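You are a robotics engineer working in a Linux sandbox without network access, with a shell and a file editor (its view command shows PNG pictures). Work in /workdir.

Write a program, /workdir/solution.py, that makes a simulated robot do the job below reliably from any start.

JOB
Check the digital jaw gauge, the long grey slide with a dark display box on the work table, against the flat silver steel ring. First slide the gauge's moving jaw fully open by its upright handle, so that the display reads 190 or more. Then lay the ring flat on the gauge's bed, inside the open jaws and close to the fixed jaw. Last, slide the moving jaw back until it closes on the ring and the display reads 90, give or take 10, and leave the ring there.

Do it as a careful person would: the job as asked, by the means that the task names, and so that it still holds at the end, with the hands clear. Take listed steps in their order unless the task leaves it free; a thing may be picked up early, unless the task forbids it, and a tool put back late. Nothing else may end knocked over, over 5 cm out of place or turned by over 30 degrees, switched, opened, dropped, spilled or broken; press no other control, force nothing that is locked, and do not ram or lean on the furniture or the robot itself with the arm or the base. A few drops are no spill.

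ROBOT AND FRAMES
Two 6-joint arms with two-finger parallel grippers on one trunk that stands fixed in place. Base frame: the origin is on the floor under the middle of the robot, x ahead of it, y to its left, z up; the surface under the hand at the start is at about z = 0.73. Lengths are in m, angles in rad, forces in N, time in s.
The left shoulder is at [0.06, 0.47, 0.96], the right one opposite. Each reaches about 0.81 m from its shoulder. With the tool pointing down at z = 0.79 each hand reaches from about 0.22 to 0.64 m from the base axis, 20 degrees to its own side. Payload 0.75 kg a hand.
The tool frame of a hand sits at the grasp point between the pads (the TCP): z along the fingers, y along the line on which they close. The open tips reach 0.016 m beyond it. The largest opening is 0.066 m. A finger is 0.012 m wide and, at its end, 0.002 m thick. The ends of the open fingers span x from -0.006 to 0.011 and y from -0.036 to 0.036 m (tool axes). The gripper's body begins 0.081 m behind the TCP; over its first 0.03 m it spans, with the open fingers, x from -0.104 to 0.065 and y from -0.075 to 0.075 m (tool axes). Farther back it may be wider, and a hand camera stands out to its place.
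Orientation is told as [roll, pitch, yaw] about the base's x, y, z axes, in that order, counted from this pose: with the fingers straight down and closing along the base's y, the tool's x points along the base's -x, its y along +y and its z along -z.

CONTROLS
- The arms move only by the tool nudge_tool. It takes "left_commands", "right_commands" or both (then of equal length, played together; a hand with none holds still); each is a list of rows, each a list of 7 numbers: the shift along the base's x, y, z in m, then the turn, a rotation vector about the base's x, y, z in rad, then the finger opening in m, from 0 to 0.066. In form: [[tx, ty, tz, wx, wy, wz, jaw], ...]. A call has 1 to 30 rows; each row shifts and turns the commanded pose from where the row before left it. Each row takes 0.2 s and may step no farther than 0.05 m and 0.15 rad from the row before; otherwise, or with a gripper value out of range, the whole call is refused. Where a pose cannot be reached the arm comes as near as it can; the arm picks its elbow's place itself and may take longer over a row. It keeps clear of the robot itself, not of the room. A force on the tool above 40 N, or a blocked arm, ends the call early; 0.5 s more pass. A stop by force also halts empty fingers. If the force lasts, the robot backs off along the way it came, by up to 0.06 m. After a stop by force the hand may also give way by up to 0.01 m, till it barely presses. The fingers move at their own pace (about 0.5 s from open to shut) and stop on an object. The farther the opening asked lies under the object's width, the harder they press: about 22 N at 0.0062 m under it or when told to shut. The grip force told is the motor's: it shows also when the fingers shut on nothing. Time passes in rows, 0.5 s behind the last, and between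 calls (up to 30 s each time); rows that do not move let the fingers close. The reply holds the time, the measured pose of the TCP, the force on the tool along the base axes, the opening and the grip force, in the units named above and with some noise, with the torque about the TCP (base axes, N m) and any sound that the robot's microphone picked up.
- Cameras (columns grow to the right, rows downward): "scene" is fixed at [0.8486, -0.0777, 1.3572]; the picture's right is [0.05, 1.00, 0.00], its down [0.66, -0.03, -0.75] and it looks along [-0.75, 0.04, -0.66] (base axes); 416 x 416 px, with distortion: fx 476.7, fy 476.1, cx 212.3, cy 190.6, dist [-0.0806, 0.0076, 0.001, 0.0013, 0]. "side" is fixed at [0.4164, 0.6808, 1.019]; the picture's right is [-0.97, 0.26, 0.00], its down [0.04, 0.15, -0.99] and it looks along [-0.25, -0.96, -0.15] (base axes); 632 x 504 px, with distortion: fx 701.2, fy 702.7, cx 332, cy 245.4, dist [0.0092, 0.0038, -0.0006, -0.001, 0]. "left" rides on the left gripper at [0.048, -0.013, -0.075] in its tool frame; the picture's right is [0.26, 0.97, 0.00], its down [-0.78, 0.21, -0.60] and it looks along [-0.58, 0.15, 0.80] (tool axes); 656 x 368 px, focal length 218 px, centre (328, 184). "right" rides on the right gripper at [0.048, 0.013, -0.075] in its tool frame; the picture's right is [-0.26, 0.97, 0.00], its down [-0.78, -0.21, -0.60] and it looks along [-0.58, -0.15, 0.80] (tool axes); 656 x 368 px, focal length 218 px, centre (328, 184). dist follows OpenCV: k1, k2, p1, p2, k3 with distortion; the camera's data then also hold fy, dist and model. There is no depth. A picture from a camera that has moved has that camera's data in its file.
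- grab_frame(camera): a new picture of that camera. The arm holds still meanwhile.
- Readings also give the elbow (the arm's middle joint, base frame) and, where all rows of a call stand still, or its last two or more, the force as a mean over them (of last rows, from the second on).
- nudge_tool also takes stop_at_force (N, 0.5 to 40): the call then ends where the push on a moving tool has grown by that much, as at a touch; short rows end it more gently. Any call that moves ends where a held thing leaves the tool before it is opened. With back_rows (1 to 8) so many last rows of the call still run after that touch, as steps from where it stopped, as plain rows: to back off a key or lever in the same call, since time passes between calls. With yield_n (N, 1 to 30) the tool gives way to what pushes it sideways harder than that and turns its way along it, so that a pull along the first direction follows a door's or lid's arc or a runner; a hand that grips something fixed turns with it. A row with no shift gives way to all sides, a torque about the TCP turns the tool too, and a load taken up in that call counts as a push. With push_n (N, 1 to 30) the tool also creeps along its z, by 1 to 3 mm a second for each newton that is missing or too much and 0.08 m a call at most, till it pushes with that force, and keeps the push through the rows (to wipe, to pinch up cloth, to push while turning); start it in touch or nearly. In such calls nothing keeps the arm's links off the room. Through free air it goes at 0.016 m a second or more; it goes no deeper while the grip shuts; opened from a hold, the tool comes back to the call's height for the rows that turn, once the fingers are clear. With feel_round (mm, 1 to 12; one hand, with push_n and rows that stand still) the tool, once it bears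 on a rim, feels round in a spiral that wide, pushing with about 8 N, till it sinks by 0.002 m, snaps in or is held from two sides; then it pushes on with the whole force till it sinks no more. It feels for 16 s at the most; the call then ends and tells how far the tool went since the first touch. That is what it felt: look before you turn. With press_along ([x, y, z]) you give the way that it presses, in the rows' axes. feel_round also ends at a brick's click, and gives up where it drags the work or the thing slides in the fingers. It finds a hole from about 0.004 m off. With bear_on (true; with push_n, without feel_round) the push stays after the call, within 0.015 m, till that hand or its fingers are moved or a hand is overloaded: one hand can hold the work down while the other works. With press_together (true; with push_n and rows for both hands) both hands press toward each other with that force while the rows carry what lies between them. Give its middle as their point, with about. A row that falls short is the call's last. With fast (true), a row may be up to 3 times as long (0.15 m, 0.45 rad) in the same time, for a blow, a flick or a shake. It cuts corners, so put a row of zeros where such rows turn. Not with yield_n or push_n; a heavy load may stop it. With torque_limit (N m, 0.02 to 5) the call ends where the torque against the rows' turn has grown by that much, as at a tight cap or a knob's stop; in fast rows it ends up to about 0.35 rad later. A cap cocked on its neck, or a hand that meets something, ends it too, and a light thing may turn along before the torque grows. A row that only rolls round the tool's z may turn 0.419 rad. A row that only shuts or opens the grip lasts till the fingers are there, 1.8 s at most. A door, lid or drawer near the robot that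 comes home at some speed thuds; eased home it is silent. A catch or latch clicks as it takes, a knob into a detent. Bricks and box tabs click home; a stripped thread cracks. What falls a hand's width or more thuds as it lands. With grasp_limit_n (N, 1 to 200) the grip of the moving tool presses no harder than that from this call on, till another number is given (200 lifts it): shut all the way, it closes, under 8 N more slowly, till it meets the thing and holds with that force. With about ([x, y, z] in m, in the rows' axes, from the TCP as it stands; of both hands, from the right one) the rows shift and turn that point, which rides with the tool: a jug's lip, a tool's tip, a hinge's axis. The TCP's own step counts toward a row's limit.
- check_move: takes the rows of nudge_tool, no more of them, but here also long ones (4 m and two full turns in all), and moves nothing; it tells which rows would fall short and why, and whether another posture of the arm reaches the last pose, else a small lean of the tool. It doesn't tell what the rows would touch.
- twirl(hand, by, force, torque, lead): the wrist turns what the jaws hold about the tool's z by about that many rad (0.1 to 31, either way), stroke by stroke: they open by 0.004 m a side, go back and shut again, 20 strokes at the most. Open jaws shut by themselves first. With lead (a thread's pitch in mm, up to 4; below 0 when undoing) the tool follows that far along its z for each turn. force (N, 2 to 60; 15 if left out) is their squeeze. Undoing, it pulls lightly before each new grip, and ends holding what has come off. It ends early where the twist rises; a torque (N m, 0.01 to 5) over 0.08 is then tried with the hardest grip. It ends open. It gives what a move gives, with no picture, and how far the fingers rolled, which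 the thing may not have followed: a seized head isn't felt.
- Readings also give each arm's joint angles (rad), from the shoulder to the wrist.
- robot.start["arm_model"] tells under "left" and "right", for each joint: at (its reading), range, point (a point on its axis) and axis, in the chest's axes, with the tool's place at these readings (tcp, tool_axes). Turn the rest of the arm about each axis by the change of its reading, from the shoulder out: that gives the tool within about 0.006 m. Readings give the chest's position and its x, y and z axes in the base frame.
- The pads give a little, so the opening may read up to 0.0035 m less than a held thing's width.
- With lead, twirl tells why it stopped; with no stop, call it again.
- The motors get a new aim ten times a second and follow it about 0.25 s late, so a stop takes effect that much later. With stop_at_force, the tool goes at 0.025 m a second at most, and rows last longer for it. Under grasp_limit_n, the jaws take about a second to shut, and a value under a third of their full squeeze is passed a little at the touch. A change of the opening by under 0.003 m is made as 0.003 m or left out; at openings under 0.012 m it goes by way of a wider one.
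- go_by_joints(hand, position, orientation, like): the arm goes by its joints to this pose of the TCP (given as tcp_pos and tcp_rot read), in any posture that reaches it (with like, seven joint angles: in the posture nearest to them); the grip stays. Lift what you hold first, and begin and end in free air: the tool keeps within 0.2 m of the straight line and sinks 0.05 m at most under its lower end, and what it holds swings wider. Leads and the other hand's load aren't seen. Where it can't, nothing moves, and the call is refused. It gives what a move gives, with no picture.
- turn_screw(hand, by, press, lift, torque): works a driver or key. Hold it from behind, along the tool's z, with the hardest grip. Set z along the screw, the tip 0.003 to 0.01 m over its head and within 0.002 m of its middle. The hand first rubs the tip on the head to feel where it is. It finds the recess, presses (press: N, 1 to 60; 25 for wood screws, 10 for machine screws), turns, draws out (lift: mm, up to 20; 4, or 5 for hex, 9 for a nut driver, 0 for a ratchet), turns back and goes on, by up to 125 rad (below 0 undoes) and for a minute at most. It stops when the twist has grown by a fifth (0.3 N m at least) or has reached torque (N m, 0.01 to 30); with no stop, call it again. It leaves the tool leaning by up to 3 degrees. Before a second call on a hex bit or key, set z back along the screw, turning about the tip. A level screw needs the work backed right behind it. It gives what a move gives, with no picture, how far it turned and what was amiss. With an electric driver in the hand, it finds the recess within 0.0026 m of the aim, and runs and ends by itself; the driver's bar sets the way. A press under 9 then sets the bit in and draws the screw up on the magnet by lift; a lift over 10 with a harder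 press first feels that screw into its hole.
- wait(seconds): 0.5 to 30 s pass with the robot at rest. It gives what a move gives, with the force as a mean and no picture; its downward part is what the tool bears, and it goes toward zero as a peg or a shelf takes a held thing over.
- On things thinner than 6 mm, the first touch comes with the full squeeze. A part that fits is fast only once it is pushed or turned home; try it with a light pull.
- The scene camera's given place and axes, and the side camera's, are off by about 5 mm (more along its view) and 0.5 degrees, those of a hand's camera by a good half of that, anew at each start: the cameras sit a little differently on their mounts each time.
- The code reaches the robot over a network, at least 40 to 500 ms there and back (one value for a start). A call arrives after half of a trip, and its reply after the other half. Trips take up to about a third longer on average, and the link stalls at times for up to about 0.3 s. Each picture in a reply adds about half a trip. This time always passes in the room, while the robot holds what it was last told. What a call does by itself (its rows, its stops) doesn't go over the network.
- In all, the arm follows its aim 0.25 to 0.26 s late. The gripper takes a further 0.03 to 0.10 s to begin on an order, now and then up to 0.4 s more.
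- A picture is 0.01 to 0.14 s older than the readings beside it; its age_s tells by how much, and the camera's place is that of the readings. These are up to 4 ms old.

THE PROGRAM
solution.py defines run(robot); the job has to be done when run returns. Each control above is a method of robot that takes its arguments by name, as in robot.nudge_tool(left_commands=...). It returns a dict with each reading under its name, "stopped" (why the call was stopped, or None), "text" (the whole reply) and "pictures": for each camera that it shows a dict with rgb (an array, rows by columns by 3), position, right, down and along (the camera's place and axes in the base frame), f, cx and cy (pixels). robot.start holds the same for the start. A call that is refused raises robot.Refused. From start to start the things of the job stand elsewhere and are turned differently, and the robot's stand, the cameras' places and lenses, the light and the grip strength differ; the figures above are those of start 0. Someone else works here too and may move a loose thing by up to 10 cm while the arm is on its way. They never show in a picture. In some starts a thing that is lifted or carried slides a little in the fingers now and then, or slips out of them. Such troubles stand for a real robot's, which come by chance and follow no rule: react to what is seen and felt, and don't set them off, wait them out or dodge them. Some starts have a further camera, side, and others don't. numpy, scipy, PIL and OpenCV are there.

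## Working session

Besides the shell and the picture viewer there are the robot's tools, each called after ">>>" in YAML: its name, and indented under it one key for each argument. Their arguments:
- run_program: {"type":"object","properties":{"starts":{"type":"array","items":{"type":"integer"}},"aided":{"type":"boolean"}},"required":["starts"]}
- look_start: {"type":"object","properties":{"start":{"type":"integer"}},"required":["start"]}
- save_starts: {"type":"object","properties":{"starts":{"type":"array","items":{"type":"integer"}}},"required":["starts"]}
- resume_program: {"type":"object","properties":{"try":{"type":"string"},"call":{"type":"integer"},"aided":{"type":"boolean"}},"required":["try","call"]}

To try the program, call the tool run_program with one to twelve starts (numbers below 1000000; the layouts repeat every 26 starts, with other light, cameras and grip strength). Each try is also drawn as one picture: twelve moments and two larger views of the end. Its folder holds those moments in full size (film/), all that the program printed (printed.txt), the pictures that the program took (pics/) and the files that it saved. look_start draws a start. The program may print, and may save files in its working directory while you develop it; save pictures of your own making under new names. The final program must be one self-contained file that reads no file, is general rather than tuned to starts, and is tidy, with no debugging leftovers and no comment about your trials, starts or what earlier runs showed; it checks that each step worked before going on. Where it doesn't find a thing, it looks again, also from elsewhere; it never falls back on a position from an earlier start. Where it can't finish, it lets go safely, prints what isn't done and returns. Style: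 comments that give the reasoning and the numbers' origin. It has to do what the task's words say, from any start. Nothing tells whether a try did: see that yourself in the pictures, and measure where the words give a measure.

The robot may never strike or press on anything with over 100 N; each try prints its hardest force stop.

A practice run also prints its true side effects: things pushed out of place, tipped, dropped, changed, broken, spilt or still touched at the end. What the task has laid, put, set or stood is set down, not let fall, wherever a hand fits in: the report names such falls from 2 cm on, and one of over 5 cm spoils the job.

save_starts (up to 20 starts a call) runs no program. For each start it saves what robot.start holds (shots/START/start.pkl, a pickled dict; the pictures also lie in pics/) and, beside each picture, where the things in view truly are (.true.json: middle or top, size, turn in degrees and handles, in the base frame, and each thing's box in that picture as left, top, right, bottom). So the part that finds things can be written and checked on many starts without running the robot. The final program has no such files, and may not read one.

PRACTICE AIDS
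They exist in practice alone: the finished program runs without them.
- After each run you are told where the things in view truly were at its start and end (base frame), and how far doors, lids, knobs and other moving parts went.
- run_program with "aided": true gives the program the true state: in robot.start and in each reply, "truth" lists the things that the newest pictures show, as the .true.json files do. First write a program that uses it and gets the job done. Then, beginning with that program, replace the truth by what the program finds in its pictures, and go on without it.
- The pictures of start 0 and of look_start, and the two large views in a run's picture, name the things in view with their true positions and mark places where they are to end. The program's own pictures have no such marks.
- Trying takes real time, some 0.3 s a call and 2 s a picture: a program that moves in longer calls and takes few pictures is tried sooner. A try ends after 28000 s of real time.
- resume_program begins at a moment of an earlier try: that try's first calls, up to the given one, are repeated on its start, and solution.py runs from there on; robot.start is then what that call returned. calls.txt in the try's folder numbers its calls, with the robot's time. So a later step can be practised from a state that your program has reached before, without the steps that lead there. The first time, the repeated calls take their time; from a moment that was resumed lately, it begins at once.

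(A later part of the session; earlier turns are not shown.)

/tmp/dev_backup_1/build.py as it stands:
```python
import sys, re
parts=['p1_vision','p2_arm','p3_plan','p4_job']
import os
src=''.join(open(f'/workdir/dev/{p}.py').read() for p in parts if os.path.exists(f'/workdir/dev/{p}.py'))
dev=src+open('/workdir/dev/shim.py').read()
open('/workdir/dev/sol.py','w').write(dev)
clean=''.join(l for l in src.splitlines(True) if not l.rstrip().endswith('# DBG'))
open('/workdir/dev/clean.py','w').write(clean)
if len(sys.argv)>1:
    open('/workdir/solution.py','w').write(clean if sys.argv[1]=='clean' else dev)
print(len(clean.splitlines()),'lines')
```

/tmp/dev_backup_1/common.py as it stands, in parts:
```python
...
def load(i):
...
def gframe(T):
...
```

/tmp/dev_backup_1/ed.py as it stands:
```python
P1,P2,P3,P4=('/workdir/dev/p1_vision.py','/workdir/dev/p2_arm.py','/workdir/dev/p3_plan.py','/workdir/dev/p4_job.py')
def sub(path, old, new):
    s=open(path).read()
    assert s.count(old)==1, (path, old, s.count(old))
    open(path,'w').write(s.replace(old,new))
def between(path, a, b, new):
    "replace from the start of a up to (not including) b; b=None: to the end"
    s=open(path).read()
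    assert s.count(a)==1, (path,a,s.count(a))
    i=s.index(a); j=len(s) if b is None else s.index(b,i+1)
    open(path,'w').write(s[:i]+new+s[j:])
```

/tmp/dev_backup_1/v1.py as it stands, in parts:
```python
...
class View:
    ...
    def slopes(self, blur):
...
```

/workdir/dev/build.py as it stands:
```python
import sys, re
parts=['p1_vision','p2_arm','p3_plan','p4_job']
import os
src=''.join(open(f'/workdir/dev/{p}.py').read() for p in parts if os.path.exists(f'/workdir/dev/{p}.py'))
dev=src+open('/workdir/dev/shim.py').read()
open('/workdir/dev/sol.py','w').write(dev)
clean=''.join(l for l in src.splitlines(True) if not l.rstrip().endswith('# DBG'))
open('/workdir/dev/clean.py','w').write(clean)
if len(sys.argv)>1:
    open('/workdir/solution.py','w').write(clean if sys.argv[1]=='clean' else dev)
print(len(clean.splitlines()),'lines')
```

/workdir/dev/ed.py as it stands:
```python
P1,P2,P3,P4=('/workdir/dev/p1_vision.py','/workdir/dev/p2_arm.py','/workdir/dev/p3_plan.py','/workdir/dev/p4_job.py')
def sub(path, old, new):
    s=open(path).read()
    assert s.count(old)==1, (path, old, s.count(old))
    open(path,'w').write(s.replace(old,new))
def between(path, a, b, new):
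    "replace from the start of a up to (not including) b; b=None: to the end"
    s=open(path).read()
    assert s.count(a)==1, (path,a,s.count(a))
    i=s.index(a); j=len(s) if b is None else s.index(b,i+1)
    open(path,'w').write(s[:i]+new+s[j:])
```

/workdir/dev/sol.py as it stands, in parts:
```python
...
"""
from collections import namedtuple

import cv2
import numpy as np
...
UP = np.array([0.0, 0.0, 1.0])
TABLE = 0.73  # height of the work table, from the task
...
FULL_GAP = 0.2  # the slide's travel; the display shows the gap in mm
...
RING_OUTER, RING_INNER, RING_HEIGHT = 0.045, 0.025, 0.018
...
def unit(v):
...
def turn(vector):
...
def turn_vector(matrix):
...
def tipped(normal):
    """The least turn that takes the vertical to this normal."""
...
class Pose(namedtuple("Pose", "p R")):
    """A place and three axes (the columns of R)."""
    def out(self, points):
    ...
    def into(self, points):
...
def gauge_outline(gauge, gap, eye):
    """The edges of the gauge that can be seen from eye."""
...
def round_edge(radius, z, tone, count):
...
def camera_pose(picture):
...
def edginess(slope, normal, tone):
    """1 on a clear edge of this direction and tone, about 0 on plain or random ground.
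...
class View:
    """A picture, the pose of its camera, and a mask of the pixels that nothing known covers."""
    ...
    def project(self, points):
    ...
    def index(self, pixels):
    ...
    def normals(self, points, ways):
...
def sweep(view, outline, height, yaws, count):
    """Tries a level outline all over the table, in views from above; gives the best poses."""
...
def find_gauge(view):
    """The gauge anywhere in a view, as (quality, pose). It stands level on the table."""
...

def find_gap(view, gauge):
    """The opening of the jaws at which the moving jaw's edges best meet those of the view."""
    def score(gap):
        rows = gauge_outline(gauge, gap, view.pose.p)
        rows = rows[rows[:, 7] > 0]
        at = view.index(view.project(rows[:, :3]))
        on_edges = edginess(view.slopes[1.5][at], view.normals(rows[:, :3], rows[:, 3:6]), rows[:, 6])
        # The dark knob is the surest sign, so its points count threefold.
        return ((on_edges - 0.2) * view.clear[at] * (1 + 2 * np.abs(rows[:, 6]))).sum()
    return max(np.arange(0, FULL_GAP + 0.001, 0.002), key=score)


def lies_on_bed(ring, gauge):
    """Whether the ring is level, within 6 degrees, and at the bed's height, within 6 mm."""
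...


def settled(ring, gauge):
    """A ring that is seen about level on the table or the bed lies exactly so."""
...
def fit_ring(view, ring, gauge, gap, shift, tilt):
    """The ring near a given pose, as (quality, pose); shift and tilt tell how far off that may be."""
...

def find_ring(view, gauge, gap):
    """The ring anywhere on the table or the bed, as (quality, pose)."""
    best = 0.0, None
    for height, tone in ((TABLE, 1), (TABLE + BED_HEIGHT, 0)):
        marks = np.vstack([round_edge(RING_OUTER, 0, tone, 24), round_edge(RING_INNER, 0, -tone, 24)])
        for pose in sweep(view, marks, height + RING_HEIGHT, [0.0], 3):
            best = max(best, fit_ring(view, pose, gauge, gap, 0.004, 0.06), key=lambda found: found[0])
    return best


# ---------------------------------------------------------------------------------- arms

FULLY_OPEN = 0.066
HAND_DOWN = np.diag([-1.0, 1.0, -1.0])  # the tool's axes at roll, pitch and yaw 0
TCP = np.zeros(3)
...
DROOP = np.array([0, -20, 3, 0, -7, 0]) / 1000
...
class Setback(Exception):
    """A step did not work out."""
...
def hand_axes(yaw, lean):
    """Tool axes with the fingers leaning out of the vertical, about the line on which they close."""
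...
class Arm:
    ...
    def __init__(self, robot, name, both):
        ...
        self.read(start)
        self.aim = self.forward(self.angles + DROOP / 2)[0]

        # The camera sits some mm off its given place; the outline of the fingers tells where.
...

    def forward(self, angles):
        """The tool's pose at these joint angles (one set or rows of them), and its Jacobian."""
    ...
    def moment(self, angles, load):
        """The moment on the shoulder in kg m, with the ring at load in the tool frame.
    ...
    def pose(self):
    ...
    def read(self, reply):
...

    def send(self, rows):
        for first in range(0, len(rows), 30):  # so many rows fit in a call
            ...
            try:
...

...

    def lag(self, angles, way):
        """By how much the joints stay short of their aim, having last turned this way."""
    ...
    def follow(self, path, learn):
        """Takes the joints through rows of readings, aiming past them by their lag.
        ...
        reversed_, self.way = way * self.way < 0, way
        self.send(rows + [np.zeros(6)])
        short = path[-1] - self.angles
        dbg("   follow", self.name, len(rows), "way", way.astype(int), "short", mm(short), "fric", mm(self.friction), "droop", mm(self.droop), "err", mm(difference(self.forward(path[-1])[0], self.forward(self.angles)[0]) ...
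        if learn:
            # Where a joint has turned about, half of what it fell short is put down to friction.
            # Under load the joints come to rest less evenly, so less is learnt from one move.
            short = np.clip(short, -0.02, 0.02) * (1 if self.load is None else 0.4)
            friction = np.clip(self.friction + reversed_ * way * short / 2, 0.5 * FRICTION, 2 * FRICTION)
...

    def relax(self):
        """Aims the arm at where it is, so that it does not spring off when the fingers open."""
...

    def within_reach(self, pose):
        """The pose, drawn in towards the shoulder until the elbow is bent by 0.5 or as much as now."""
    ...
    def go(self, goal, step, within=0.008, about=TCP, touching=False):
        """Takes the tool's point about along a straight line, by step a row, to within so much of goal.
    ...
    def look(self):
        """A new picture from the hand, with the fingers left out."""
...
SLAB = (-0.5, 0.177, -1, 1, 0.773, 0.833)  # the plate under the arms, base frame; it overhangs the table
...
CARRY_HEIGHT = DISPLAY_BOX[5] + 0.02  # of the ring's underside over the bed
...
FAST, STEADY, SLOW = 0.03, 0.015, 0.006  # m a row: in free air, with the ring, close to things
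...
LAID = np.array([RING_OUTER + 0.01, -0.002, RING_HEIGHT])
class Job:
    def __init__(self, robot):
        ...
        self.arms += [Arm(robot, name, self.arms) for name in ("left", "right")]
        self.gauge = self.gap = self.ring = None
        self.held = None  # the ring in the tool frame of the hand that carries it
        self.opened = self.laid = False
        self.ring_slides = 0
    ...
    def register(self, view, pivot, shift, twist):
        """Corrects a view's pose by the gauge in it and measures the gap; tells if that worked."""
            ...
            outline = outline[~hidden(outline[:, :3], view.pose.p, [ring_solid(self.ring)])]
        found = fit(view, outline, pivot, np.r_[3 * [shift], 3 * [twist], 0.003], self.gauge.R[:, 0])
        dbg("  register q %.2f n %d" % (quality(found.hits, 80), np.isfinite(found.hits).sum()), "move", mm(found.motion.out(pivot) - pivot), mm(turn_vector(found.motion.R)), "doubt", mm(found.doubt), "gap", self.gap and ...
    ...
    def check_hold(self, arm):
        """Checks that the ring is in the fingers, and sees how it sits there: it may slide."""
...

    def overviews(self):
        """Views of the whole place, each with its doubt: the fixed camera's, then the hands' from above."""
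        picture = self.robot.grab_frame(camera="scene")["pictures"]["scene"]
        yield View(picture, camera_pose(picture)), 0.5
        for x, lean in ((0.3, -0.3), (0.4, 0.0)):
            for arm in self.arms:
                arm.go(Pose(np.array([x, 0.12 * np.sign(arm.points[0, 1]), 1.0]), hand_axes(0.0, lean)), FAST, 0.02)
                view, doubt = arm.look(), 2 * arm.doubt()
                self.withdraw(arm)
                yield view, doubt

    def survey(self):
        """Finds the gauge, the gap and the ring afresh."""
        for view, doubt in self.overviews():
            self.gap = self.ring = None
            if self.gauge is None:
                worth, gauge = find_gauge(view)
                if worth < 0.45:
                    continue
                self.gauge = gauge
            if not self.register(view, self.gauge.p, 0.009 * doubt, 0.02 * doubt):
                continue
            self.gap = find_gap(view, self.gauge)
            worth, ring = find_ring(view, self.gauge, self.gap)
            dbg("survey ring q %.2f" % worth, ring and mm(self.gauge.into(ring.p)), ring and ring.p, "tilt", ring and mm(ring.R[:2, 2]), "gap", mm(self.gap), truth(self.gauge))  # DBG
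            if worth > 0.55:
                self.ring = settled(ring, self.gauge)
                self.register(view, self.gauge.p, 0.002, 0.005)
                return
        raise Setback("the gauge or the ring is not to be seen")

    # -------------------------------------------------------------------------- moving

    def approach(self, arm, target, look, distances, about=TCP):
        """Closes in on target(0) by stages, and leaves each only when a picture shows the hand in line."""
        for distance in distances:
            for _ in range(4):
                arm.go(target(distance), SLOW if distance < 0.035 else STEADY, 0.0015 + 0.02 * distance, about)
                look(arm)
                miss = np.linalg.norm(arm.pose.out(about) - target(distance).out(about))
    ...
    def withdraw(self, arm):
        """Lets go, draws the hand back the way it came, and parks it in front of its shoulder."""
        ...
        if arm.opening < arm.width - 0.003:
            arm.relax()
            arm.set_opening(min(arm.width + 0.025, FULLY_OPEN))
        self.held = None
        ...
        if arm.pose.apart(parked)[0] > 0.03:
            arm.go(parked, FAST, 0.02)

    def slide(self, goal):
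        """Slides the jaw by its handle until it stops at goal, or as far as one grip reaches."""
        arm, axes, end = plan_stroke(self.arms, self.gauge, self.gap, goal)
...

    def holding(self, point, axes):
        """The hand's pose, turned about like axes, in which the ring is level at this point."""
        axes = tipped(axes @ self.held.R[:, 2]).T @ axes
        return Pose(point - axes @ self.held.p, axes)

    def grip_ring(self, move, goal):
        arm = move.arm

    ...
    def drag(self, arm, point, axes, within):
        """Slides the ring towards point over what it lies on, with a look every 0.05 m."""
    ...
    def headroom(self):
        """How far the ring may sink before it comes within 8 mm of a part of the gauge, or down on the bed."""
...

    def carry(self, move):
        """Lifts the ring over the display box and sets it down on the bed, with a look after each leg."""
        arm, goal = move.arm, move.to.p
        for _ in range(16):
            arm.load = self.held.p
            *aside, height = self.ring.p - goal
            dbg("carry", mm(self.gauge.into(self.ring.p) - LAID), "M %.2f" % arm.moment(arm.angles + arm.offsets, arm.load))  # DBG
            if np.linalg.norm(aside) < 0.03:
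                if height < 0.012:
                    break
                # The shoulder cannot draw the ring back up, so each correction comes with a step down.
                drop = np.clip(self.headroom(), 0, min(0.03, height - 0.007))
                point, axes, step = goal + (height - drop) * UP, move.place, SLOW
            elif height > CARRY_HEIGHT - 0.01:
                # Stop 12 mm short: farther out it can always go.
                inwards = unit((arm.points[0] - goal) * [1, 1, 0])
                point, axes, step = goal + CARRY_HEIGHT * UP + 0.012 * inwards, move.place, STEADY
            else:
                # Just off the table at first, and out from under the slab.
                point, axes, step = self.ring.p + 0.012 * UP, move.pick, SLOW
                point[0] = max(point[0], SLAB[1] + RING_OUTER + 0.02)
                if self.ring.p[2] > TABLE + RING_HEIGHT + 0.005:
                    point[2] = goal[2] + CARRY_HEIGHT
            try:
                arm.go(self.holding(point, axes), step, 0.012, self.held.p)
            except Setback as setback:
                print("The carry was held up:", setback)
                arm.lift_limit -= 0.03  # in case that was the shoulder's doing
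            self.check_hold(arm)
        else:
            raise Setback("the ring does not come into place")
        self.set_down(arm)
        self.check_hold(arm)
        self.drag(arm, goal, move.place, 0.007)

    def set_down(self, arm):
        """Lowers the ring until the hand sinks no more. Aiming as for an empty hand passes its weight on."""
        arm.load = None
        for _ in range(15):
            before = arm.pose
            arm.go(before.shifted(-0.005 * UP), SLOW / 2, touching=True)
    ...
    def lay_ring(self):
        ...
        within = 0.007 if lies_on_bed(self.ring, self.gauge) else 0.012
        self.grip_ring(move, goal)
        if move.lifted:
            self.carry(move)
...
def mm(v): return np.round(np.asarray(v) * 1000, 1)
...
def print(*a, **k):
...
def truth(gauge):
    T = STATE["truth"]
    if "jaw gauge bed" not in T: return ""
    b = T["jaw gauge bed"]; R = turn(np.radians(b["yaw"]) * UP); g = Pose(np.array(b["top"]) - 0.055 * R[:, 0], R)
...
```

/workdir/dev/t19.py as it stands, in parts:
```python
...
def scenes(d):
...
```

```bash
cd /workdir/dev && cat > /tmp/e.py <<'EOF'
import sys; sys.path.insert(0,'/workdir/dev')
from ed import *

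# ---- arm
sub(P2, '''        self.aim = self.forward(self.angles + DROOP / 2)[0]
''', '''        # The commanded pose is not told. It is summed up from the rows, and a guess after a stop.
        self.aim, self.aim_is_guess = self.forward(self.angles + DROOP / 2)[0], True
''')
between(P2, "    def send(self, rows):", "    def lag(self, angles, way):", '''    def take(self, reply):
        """Takes in the reply to a move; one that has ended early is a setback."""
        for arm in self.both:
            arm.read(reply)
            if reply["stopped"]:  # then the robot aims both hands at about where they are
                arm.aim, arm.aim_is_guess, arm.way = arm.forward(arm.angles)[0], True, np.zeros(6)
        if "out of reach" in reply["text"]:  # the rows from there on were left out
            self.aim, self.aim_is_guess = self.likely_aim(), True
        if reply["stopped"] or "out of reach" in reply["text"]:
            raise Setback(reply["stopped"] or f"the {self.name} arm has fallen short")

    def send(self, rows):
        for first in range(0, len(rows), 30):  # so many rows fit in a call
            commands = [[*map(float, row), self.opening] for row in rows[first:first + 30]]
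            try:
                reply = self.robot.nudge_tool(**{self.name + "_commands": commands})
            except self.robot.Refused as refusal:
                raise Setback(refusal) from refusal
            for row in np.array(commands):
                self.aim = Pose(self.aim.p + row[:3], turn(row[3:6]) @ self.aim.R)
            self.take(reply)

    def likely_aim(self):
        return self.forward(self.angles + self.lag(self.angles, self.way))[0]

    def fix_aim(self):
        """Makes the guess true by commanding it outright. Only for a hand in free air."""
        aim, like = self.likely_aim(), np.zeros(7)
        like[self.joints] = self.angles
        with suppress(self.robot.Refused):
            reply = self.robot.go_by_joints(hand=self.name, position=aim.p.tolist(), like=like.tolist(),
                                            orientation=Rotation.from_matrix(aim.R @ HAND_DOWN).as_euler("xyz").tolist())
            self.aim, self.aim_is_guess = aim, False
            self.take(reply)

    def set_opening(self, opening):
        """Moves the fingers, with the arm aimed at where it is: then it neither scrapes nor springs off."""
        self.way = np.zeros(6)
        self.follow(self.angles[None], False)
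        self.opening = opening
        self.send(np.zeros((2, 6)))

''')
between(P2, "    def relax(self):", "    def within_reach(self, pose):", "")
sub(P2, '''        if learn:
            # Where''', '''        if learn and self.aim_is_guess:
            self.aim = self.likely_aim()
        elif learn:
            # Where''')
sub(P2, '''        self.send(rows + [np.zeros(6)])
''', '''        try:
            self.send(rows + [np.zeros(6)])
        except Setback:
            if learn:  # in free air the posture is to blame
                self.stopped_at.append(self.angles)
            raise
''')
sub(P1, '''from collections import namedtuple
''', '''from collections import namedtuple
from contextlib import suppress
''')

# ---- vision
between(P1, "def find_gap(view, gauge):", "def lies_on_bed(", '''def find_gap(view, gauge):
    """The opening of the jaws at which the moving jaw best meets a view's edges, as (quality, gap)."""
    def worth(gap):
        rows = gauge_outline(gauge, gap, view.pose.p)
        rows = rows[rows[:, 7] > 0]
        at = view.index(view.project(rows[:, :3]))
        on_edges = edginess(view.slopes[1.5][at], view.normals(rows[:, :3], rows[:, 3:6]), rows[:, 6])
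        # The dark knob is the surest sign, so its points count threefold.
        return np.average(on_edges * view.clear[at], weights=1 + 2 * np.abs(rows[:, 6]))
    return max((worth(gap), gap) for gap in np.arange(0, FULL_GAP + 0.001, 0.002))


''')
between(P1, "def find_ring(view, gauge, gap):", None, '''def find_ring(view, gauge, gap):
    """The ring anywhere on the table or the bed, as (quality, pose)."""
    marks = np.vstack([round_edge(RING_OUTER, 0, 1, 24), round_edge(RING_INNER, 0, -1, 24)])
    guesses = sweep(view, marks, TABLE + RING_HEIGHT, [0.0], 4)
    # On the bed it shows little contrast and the jaws hide a part, so all places there are tried.
    guesses += [Pose(gauge.out([u, v, RING_HEIGHT]), np.eye(3)) for v in (0, -0.02, -0.04)
                for u in np.arange(RING_OUTER, gap - RING_OUTER + 0.012, 0.018)]
    best = 0.0, None
    for guess in guesses:
        best = max(best, fit_ring(view, guess, gauge, gap, 0.005, 0.06), key=lambda found: found[0])
        if best[0] > 0.75:  # nothing else comes near that
            break
    return best
''')

# ---- job
sub(P4, '''        self.gauge = self.gap = self.ring = None
        self.held''', '''        self.gauge = self.gap = self.ring = None
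        self.gap_doubt = 0.003  # how far the gap may be off
        self.held''')
sub(P4, "np.r_[3 * [shift], 3 * [twist], 0.003]", "np.r_[3 * [shift], 3 * [twist], self.gap_doubt]")
between(P4, "    def overviews(self):", "    # -------------------------------------------------------------------------- moving", '''    def overviews(self):
        """Views of the whole place, each with its doubt: the fixed camera's, then the hands' from above."""
        picture = self.robot.grab_frame(camera="scene")["pictures"]["scene"]
        yield View(picture, camera_pose(picture)), 0.5
        # The fingers leave a strip of the table in view, 0.2 m deep: the gauge's, then the one before it.
        for x, lean in ((0.44, 0.0), (0.33, -0.25)):
            for arm in self.arms:
                over = Pose(np.array([x, 0.15 * np.sign(arm.points[0, 1]), 1.0]), hand_axes(0.0, lean))
                arm.go(arm.within_reach(over), FAST, 0.02)
                view, doubt = arm.look(), 2 * arm.doubt()
                self.withdraw(arm)
                yield view, doubt

    def survey(self):
        """Finds the gap and the ring afresh, and at first the gauge; it is fixed to the table."""
        self.gap, self.gap_doubt, self.ring = None, 0.003, None
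        for view, doubt in self.overviews():
            if self.gauge is None:
                worth, gauge = find_gauge(view)
                if worth < 0.45:
                    continue
                self.gauge = gauge
            if not self.register(view, self.gauge.p, 0.009 * doubt, 0.02 * doubt):
                continue
            if self.gap is None:
                worth, gap = find_gap(view, self.gauge)
                dbg("survey gap q %.2f" % worth, mm(gap))  # DBG
                if worth < 0.3:
                    continue
                self.gap = gap
                self.register(view, self.gauge.p, 0.002, 0.005)
            worth, ring = find_ring(view, self.gauge, self.gap)
            dbg("survey ring q %.2f" % worth, ring and mm(self.gauge.into(ring.p)), ring and ring.p, "tilt", ring and mm(ring.R[:2, 2]), "gap", mm(self.gap), truth(self.gauge))  # DBG
            if worth > 0.55:
                self.ring = settled(ring, self.gauge)
                return
        raise Setback("the gauge or the ring is not to be seen")

''')
sub(P4, '''            arm.relax()
''', '')
sub(P4, '''            arm.go(parked, FAST, 0.02)
''', '''            arm.go(parked, FAST, 0.02)
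        if arm.aim_is_guess:
            arm.fix_aim()
''')
between(P4, "    def holding(self, point, axes):", "    def grip_ring(", '''    def holding(self, point, axes):
        """The hand's pose with the ring at this point: like axes, but tipped by up to 0.12 to level the ring."""
        tilt = turn_vector(tipped(axes @ self.held.R[:, 2]))
        axes = turn(-unit(tilt) * min(np.linalg.norm(tilt), 0.12)) @ axes
        return Pose(point - axes @ self.held.p, axes)

''')
between(P4, "    def carry(self, move):", "    def set_down(self, arm):", '''    def carry(self, move):
        """Lifts the ring over the display box and sets it down on the bed, with a look after each leg."""
        arm, goal, along = move.arm, move.to.p, self.gauge.R[:, 0]
        for _ in range(16):
            arm.load = self.held.p
            *aside, height = self.ring.p - goal
            dbg("carry", mm(self.gauge.into(self.ring.p) - LAID), "M %.2f" % arm.moment(arm.angles + arm.offsets, arm.load))  # DBG
            if np.linalg.norm(aside) < 0.03:
                if height < 0.012:
                    break
                if self.ring.R[:, 2] @ along > 0.15:  # tipped up by the fixed jaw: the hand is off
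                    goal = move.to.p + 0.015 * along
                # The shoulder cannot draw the ring back up, so each correction comes with a step down.
                height -= np.clip(self.headroom(), 0, min(0.03, height - 0.007))
                # It passes the fixed jaw's top with 5 mm more to spare.
                point, axes, step = goal + height * UP + 0.005 * (height > 0.015) * along, move.place, SLOW
            elif height > CARRY_HEIGHT - 0.01:
                # The ring hides much of the gauge, so it is seen from two places. Both lie short
                # of the goal, since farther out the arm can always go.
                short = 0.06 if np.linalg.norm(aside) > 0.1 else 0.012
                inwards = unit((arm.points[0] - goal) * [1, 1, 0])
                point, axes, step = goal + CARRY_HEIGHT * UP + short * inwards, move.place, STEADY
            else:
                # Just off the table at first, and out from under the slab.
                point, axes, step = self.ring.p + 0.012 * UP, move.pick, SLOW
                point[0] = max(point[0], SLAB[1] + RING_OUTER + 0.02)
                if self.ring.p[2] > TABLE + RING_HEIGHT + 0.005:
                    point[2] = goal[2] + CARRY_HEIGHT
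            try:
                arm.go(self.holding(point, axes), step, 0.012, self.held.p)
            except Setback as setback:
                print("The carry was held up:", setback)
                self.check_hold(arm)
                arm.lift_limit -= 0.03  # the ring is still there, so it may have been too much for the shoulder
            else:
                self.check_hold(arm)
        else:
            raise Setback("the ring does not come into place")
        self.set_down(arm)
        self.check_hold(arm)
        self.drag(arm, goal, move.place, 0.007)

''')
sub(P4, '''        self.grip_ring(move, goal)
''', '''        self.gap_doubt = 0  # the jaw stays put, so it tells as much as the fixed parts
        self.grip_ring(move, goal)
''')
EOF
python3 /tmp/e.py && cd /workdir && python3 dev/build.py dev && cat > dev/t20.py <<'EOF'
import sys,glob; sys.path.insert(0,'/workdir/dev')
from sol import *
import sol
sol.dbg=lambda *a:None
from common import gframe
S=pickle.load(open('/workdir/dev/scenes.pkl','rb'))
res=[]
for d,k,p,T in S[int(sys.argv[1])::int(sys.argv[2])]:
    j=Job.__new__(Job); j.gap=j.ring=None; j.gap_doubt=0.003; o,A=gframe(T); j.gauge=Pose(o,A)
    v=View(p,camera_pose(p)); j.register(v,o,0.0045,0.01)
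    w,j.gap=find_gap(v,j.gauge); j.register(v,o,0.002,0.005)
    true=0.2-T['sliding gauge jaw']['now']; t=time.process_time()
    q,r=find_ring(v,j.gauge,j.gap); t=time.process_time()-t
    e=r.p-T['ring gauge']['centre']-0.009*UP
    res.append([w,1000*(j.gap-true),q,*(1000*e),np.linalg.norm(r.R[:2,2]),t])
    if w<0.45 or q<0.72 or np.abs(e).max()>0.004: print(d,k,np.round(res[-1],2))
res=np.array(res); print('min',res.min(0).round(2),'\nmax',res.max(0).round(2))
EOF
export OMP_NUM_THREADS=1; python3 dev/t20.py 0 2 & python3 dev/t20.py 1 2; wait
```

```text
1230 lines
015_start17 1 [0.29 0.5  0.93 0.03 1.88 0.6  0.   0.16]
017_start33 4 [ 0.44 -0.32  0.71 -0.58  0.22 -1.07  0.02  0.73]
017_start35 0 [ 0.25  0.03  0.91 -1.87  2.02 -0.87  0.01  0.17]
017_start35 4 [ 0.44 -0.13  0.88 -2.8  -0.44 -2.17  0.02  0.41]
018_start38 0 [ 0.31 -0.07  0.97 -0.67  0.86  0.28  0.01  0.18]
min [ 0.25 -0.86  0.71 -3.91 -0.75 -2.76  0.    0.13] 
max [0.76 1.4  0.98 0.56 2.61 2.56 0.03 0.73]
015_start17 0 [0.28 0.25 0.93 0.03 1.85 0.61 0.   0.16]
015_start17 4 [ 0.31  0.48  0.9  -1.12  0.7  -0.06  0.01  0.51]
017_start30 0 [ 0.3   0.03  0.96 -0.62  0.98  0.3   0.01  0.18]
018_start35 0 [ 0.25  0.03  0.91 -1.87  2.02 -0.87  0.01  0.17]
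018_start38 5 [ 0.43  0.59  0.86 -0.33  0.92 -0.36  0.02  0.42]
018_start42 0 [0.25 0.22 0.96 0.   0.52 0.28 0.01 0.19]
018_start43 0 [ 0.45  0.13  0.97 -2.01  1.19  0.44  0.02  0.16]
min [ 0.25 -0.93  0.79 -3.75 -2.39 -3.78  0.    0.13] 
max [0.75 1.27 0.98 1.52 2.82 1.98 0.03 0.59]
```

```bash
cd /workdir && cat > dev/t24.py <<'EOF'
import sys,glob; sys.path.insert(0,'/workdir/dev')
from sol import *
import sol
sol.dbg=lambda *a:None
from common import gframe, load
S=pickle.load(open('/workdir/dev/scenes.pkl','rb'))
for i in sorted(int(os.path.basename(d)) for d in glob.glob('/workdir/shots/*')) if (os:=__import__('os')) else []:
    s,T=load(i)
    if 'jaw gauge bed' in T: T.setdefault('sliding gauge jaw',{})['now']=0.19; S.append(('shot%d'%i,0,s['pictures']['scene'],T))
def curve(view,gauge):
    out=[]
    for gap in np.arange(0,0.201,0.002):
        rows = gauge_outline(gauge, gap, view.pose.p); rows = rows[rows[:, 7] > 0]
        at = view.index(view.project(rows[:, :3]))
        e = edginess(view.slopes[1.5][at], view.normals(rows[:, :3], rows[:, 3:6]), rows[:, 6])*view.clear[at]
        e2 = edginess(view.slopes[0.9][at], view.normals(rows[:, :3], rows[:, 3:6]), rows[:, 6])*view.clear[at]
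        out.append([np.average(e,weights=1+2*np.abs(rows[:,6])),e.mean(),e2.mean(),np.average(e2,weights=1+2*np.abs(rows[:,6])),np.average(e2,weights=1+np.abs(rows[:,6]))])
    return np.array(out)
res=[]
for d,k,p,T in S[int(sys.argv[1])::2]:
    j=Job.__new__(Job); j.gap=j.ring=None; j.gap_doubt=0.003; o,A=gframe(T); j.gauge=Pose(o,A)
    v=View(p,camera_pose(p))
    if not j.register(v,o,0.0045,0.01): print('noreg',d); continue
    true=0.2-T['sliding gauge jaw']['now']; c=curve(v,j.gauge); near=np.abs(np.arange(0,0.201,0.002)-true)<0.006
    res.append(np.r_[c[near].max(0),c[~near].max(0),c[near].max(0)-c[~near].max(0)])
res=np.array(res); print(len(res),'right min',res[:,:5].min(0).round(2),'wrong max',res[:,5:10].max(0).round(2),'margin min',res[:,10:].min(0).round(2),'5%',np.percentile(res[:,10:],5,axis=0).round(2))
EOF
export OMP_NUM_THREADS=1; python3 dev/t24.py 0 & python3 dev/t24.py 1; wait
```

```text
79 right min [0.25 0.36 0.41 0.28 0.33] wrong max [0.41 0.36 0.33 0.29 0.28] margin min [0.09 0.09 0.18 0.14 0.16] 5% [0.13 0.16 0.23 0.19 0.2 ]
78 right min [0.23 0.39 0.39 0.27 0.33] wrong max [0.41 0.36 0.33 0.29 0.29] margin min [0.05 0.15 0.16 0.13 0.16] 5% [0.18 0.18 0.25 0.22 0.24]
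```

```bash
cd /workdir/dev && cat > /tmp/e.py <<'EOF'
import sys; sys.path.insert(0,'/workdir/dev')
from ed import *
sub(P1, '''        on_edges = edginess(view.slopes[1.5][at], view.normals(rows[:, :3], rows[:, 3:6]), rows[:, 6])
        # The dark knob is the surest sign, so its points count threefold.
        return np.average(on_edges * view.clear[at], weights=1 + 2 * np.abs(rows[:, 6]))
''', '''        return np.mean(edginess(view.slopes[0.9][at], view.normals(rows[:, :3], rows[:, 3:6]), rows[:, 6]) * view.clear[at])
''')
sub(P4, "if worth < 0.3:", "if worth < 0.35:")
EOF
python3 /tmp/e.py && cd /workdir && python3 dev/build.py dev && export OMP_NUM_THREADS=1 && sed -i 's/w<0.45 or q<0.72/w<0.42 or q<0.72/' dev/t20.py && (python3 dev/t20.py 0 2 & python3 dev/t20.py 1 2; wait)
```

```text
1228 lines
017_start33 4 [ 0.48 -0.32  0.71 -0.58  0.22 -1.07  0.02  0.69]
min [ 0.44 -0.86  0.71 -3.91 -0.75 -2.76  0.    0.11] 
max [0.76 1.4  0.98 0.56 2.61 2.56 0.03 0.69]
015_start17 4 [ 0.41  0.48  0.9  -1.12  0.7  -0.06  0.01  0.55]
018_start42 0 [0.41 0.22 0.96 0.   0.52 0.28 0.01 0.18]
min [ 0.41 -0.93  0.79 -3.75 -2.39 -3.78  0.    0.13] 
max [0.76 1.27 0.98 1.52 2.82 1.98 0.03 0.59]
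```

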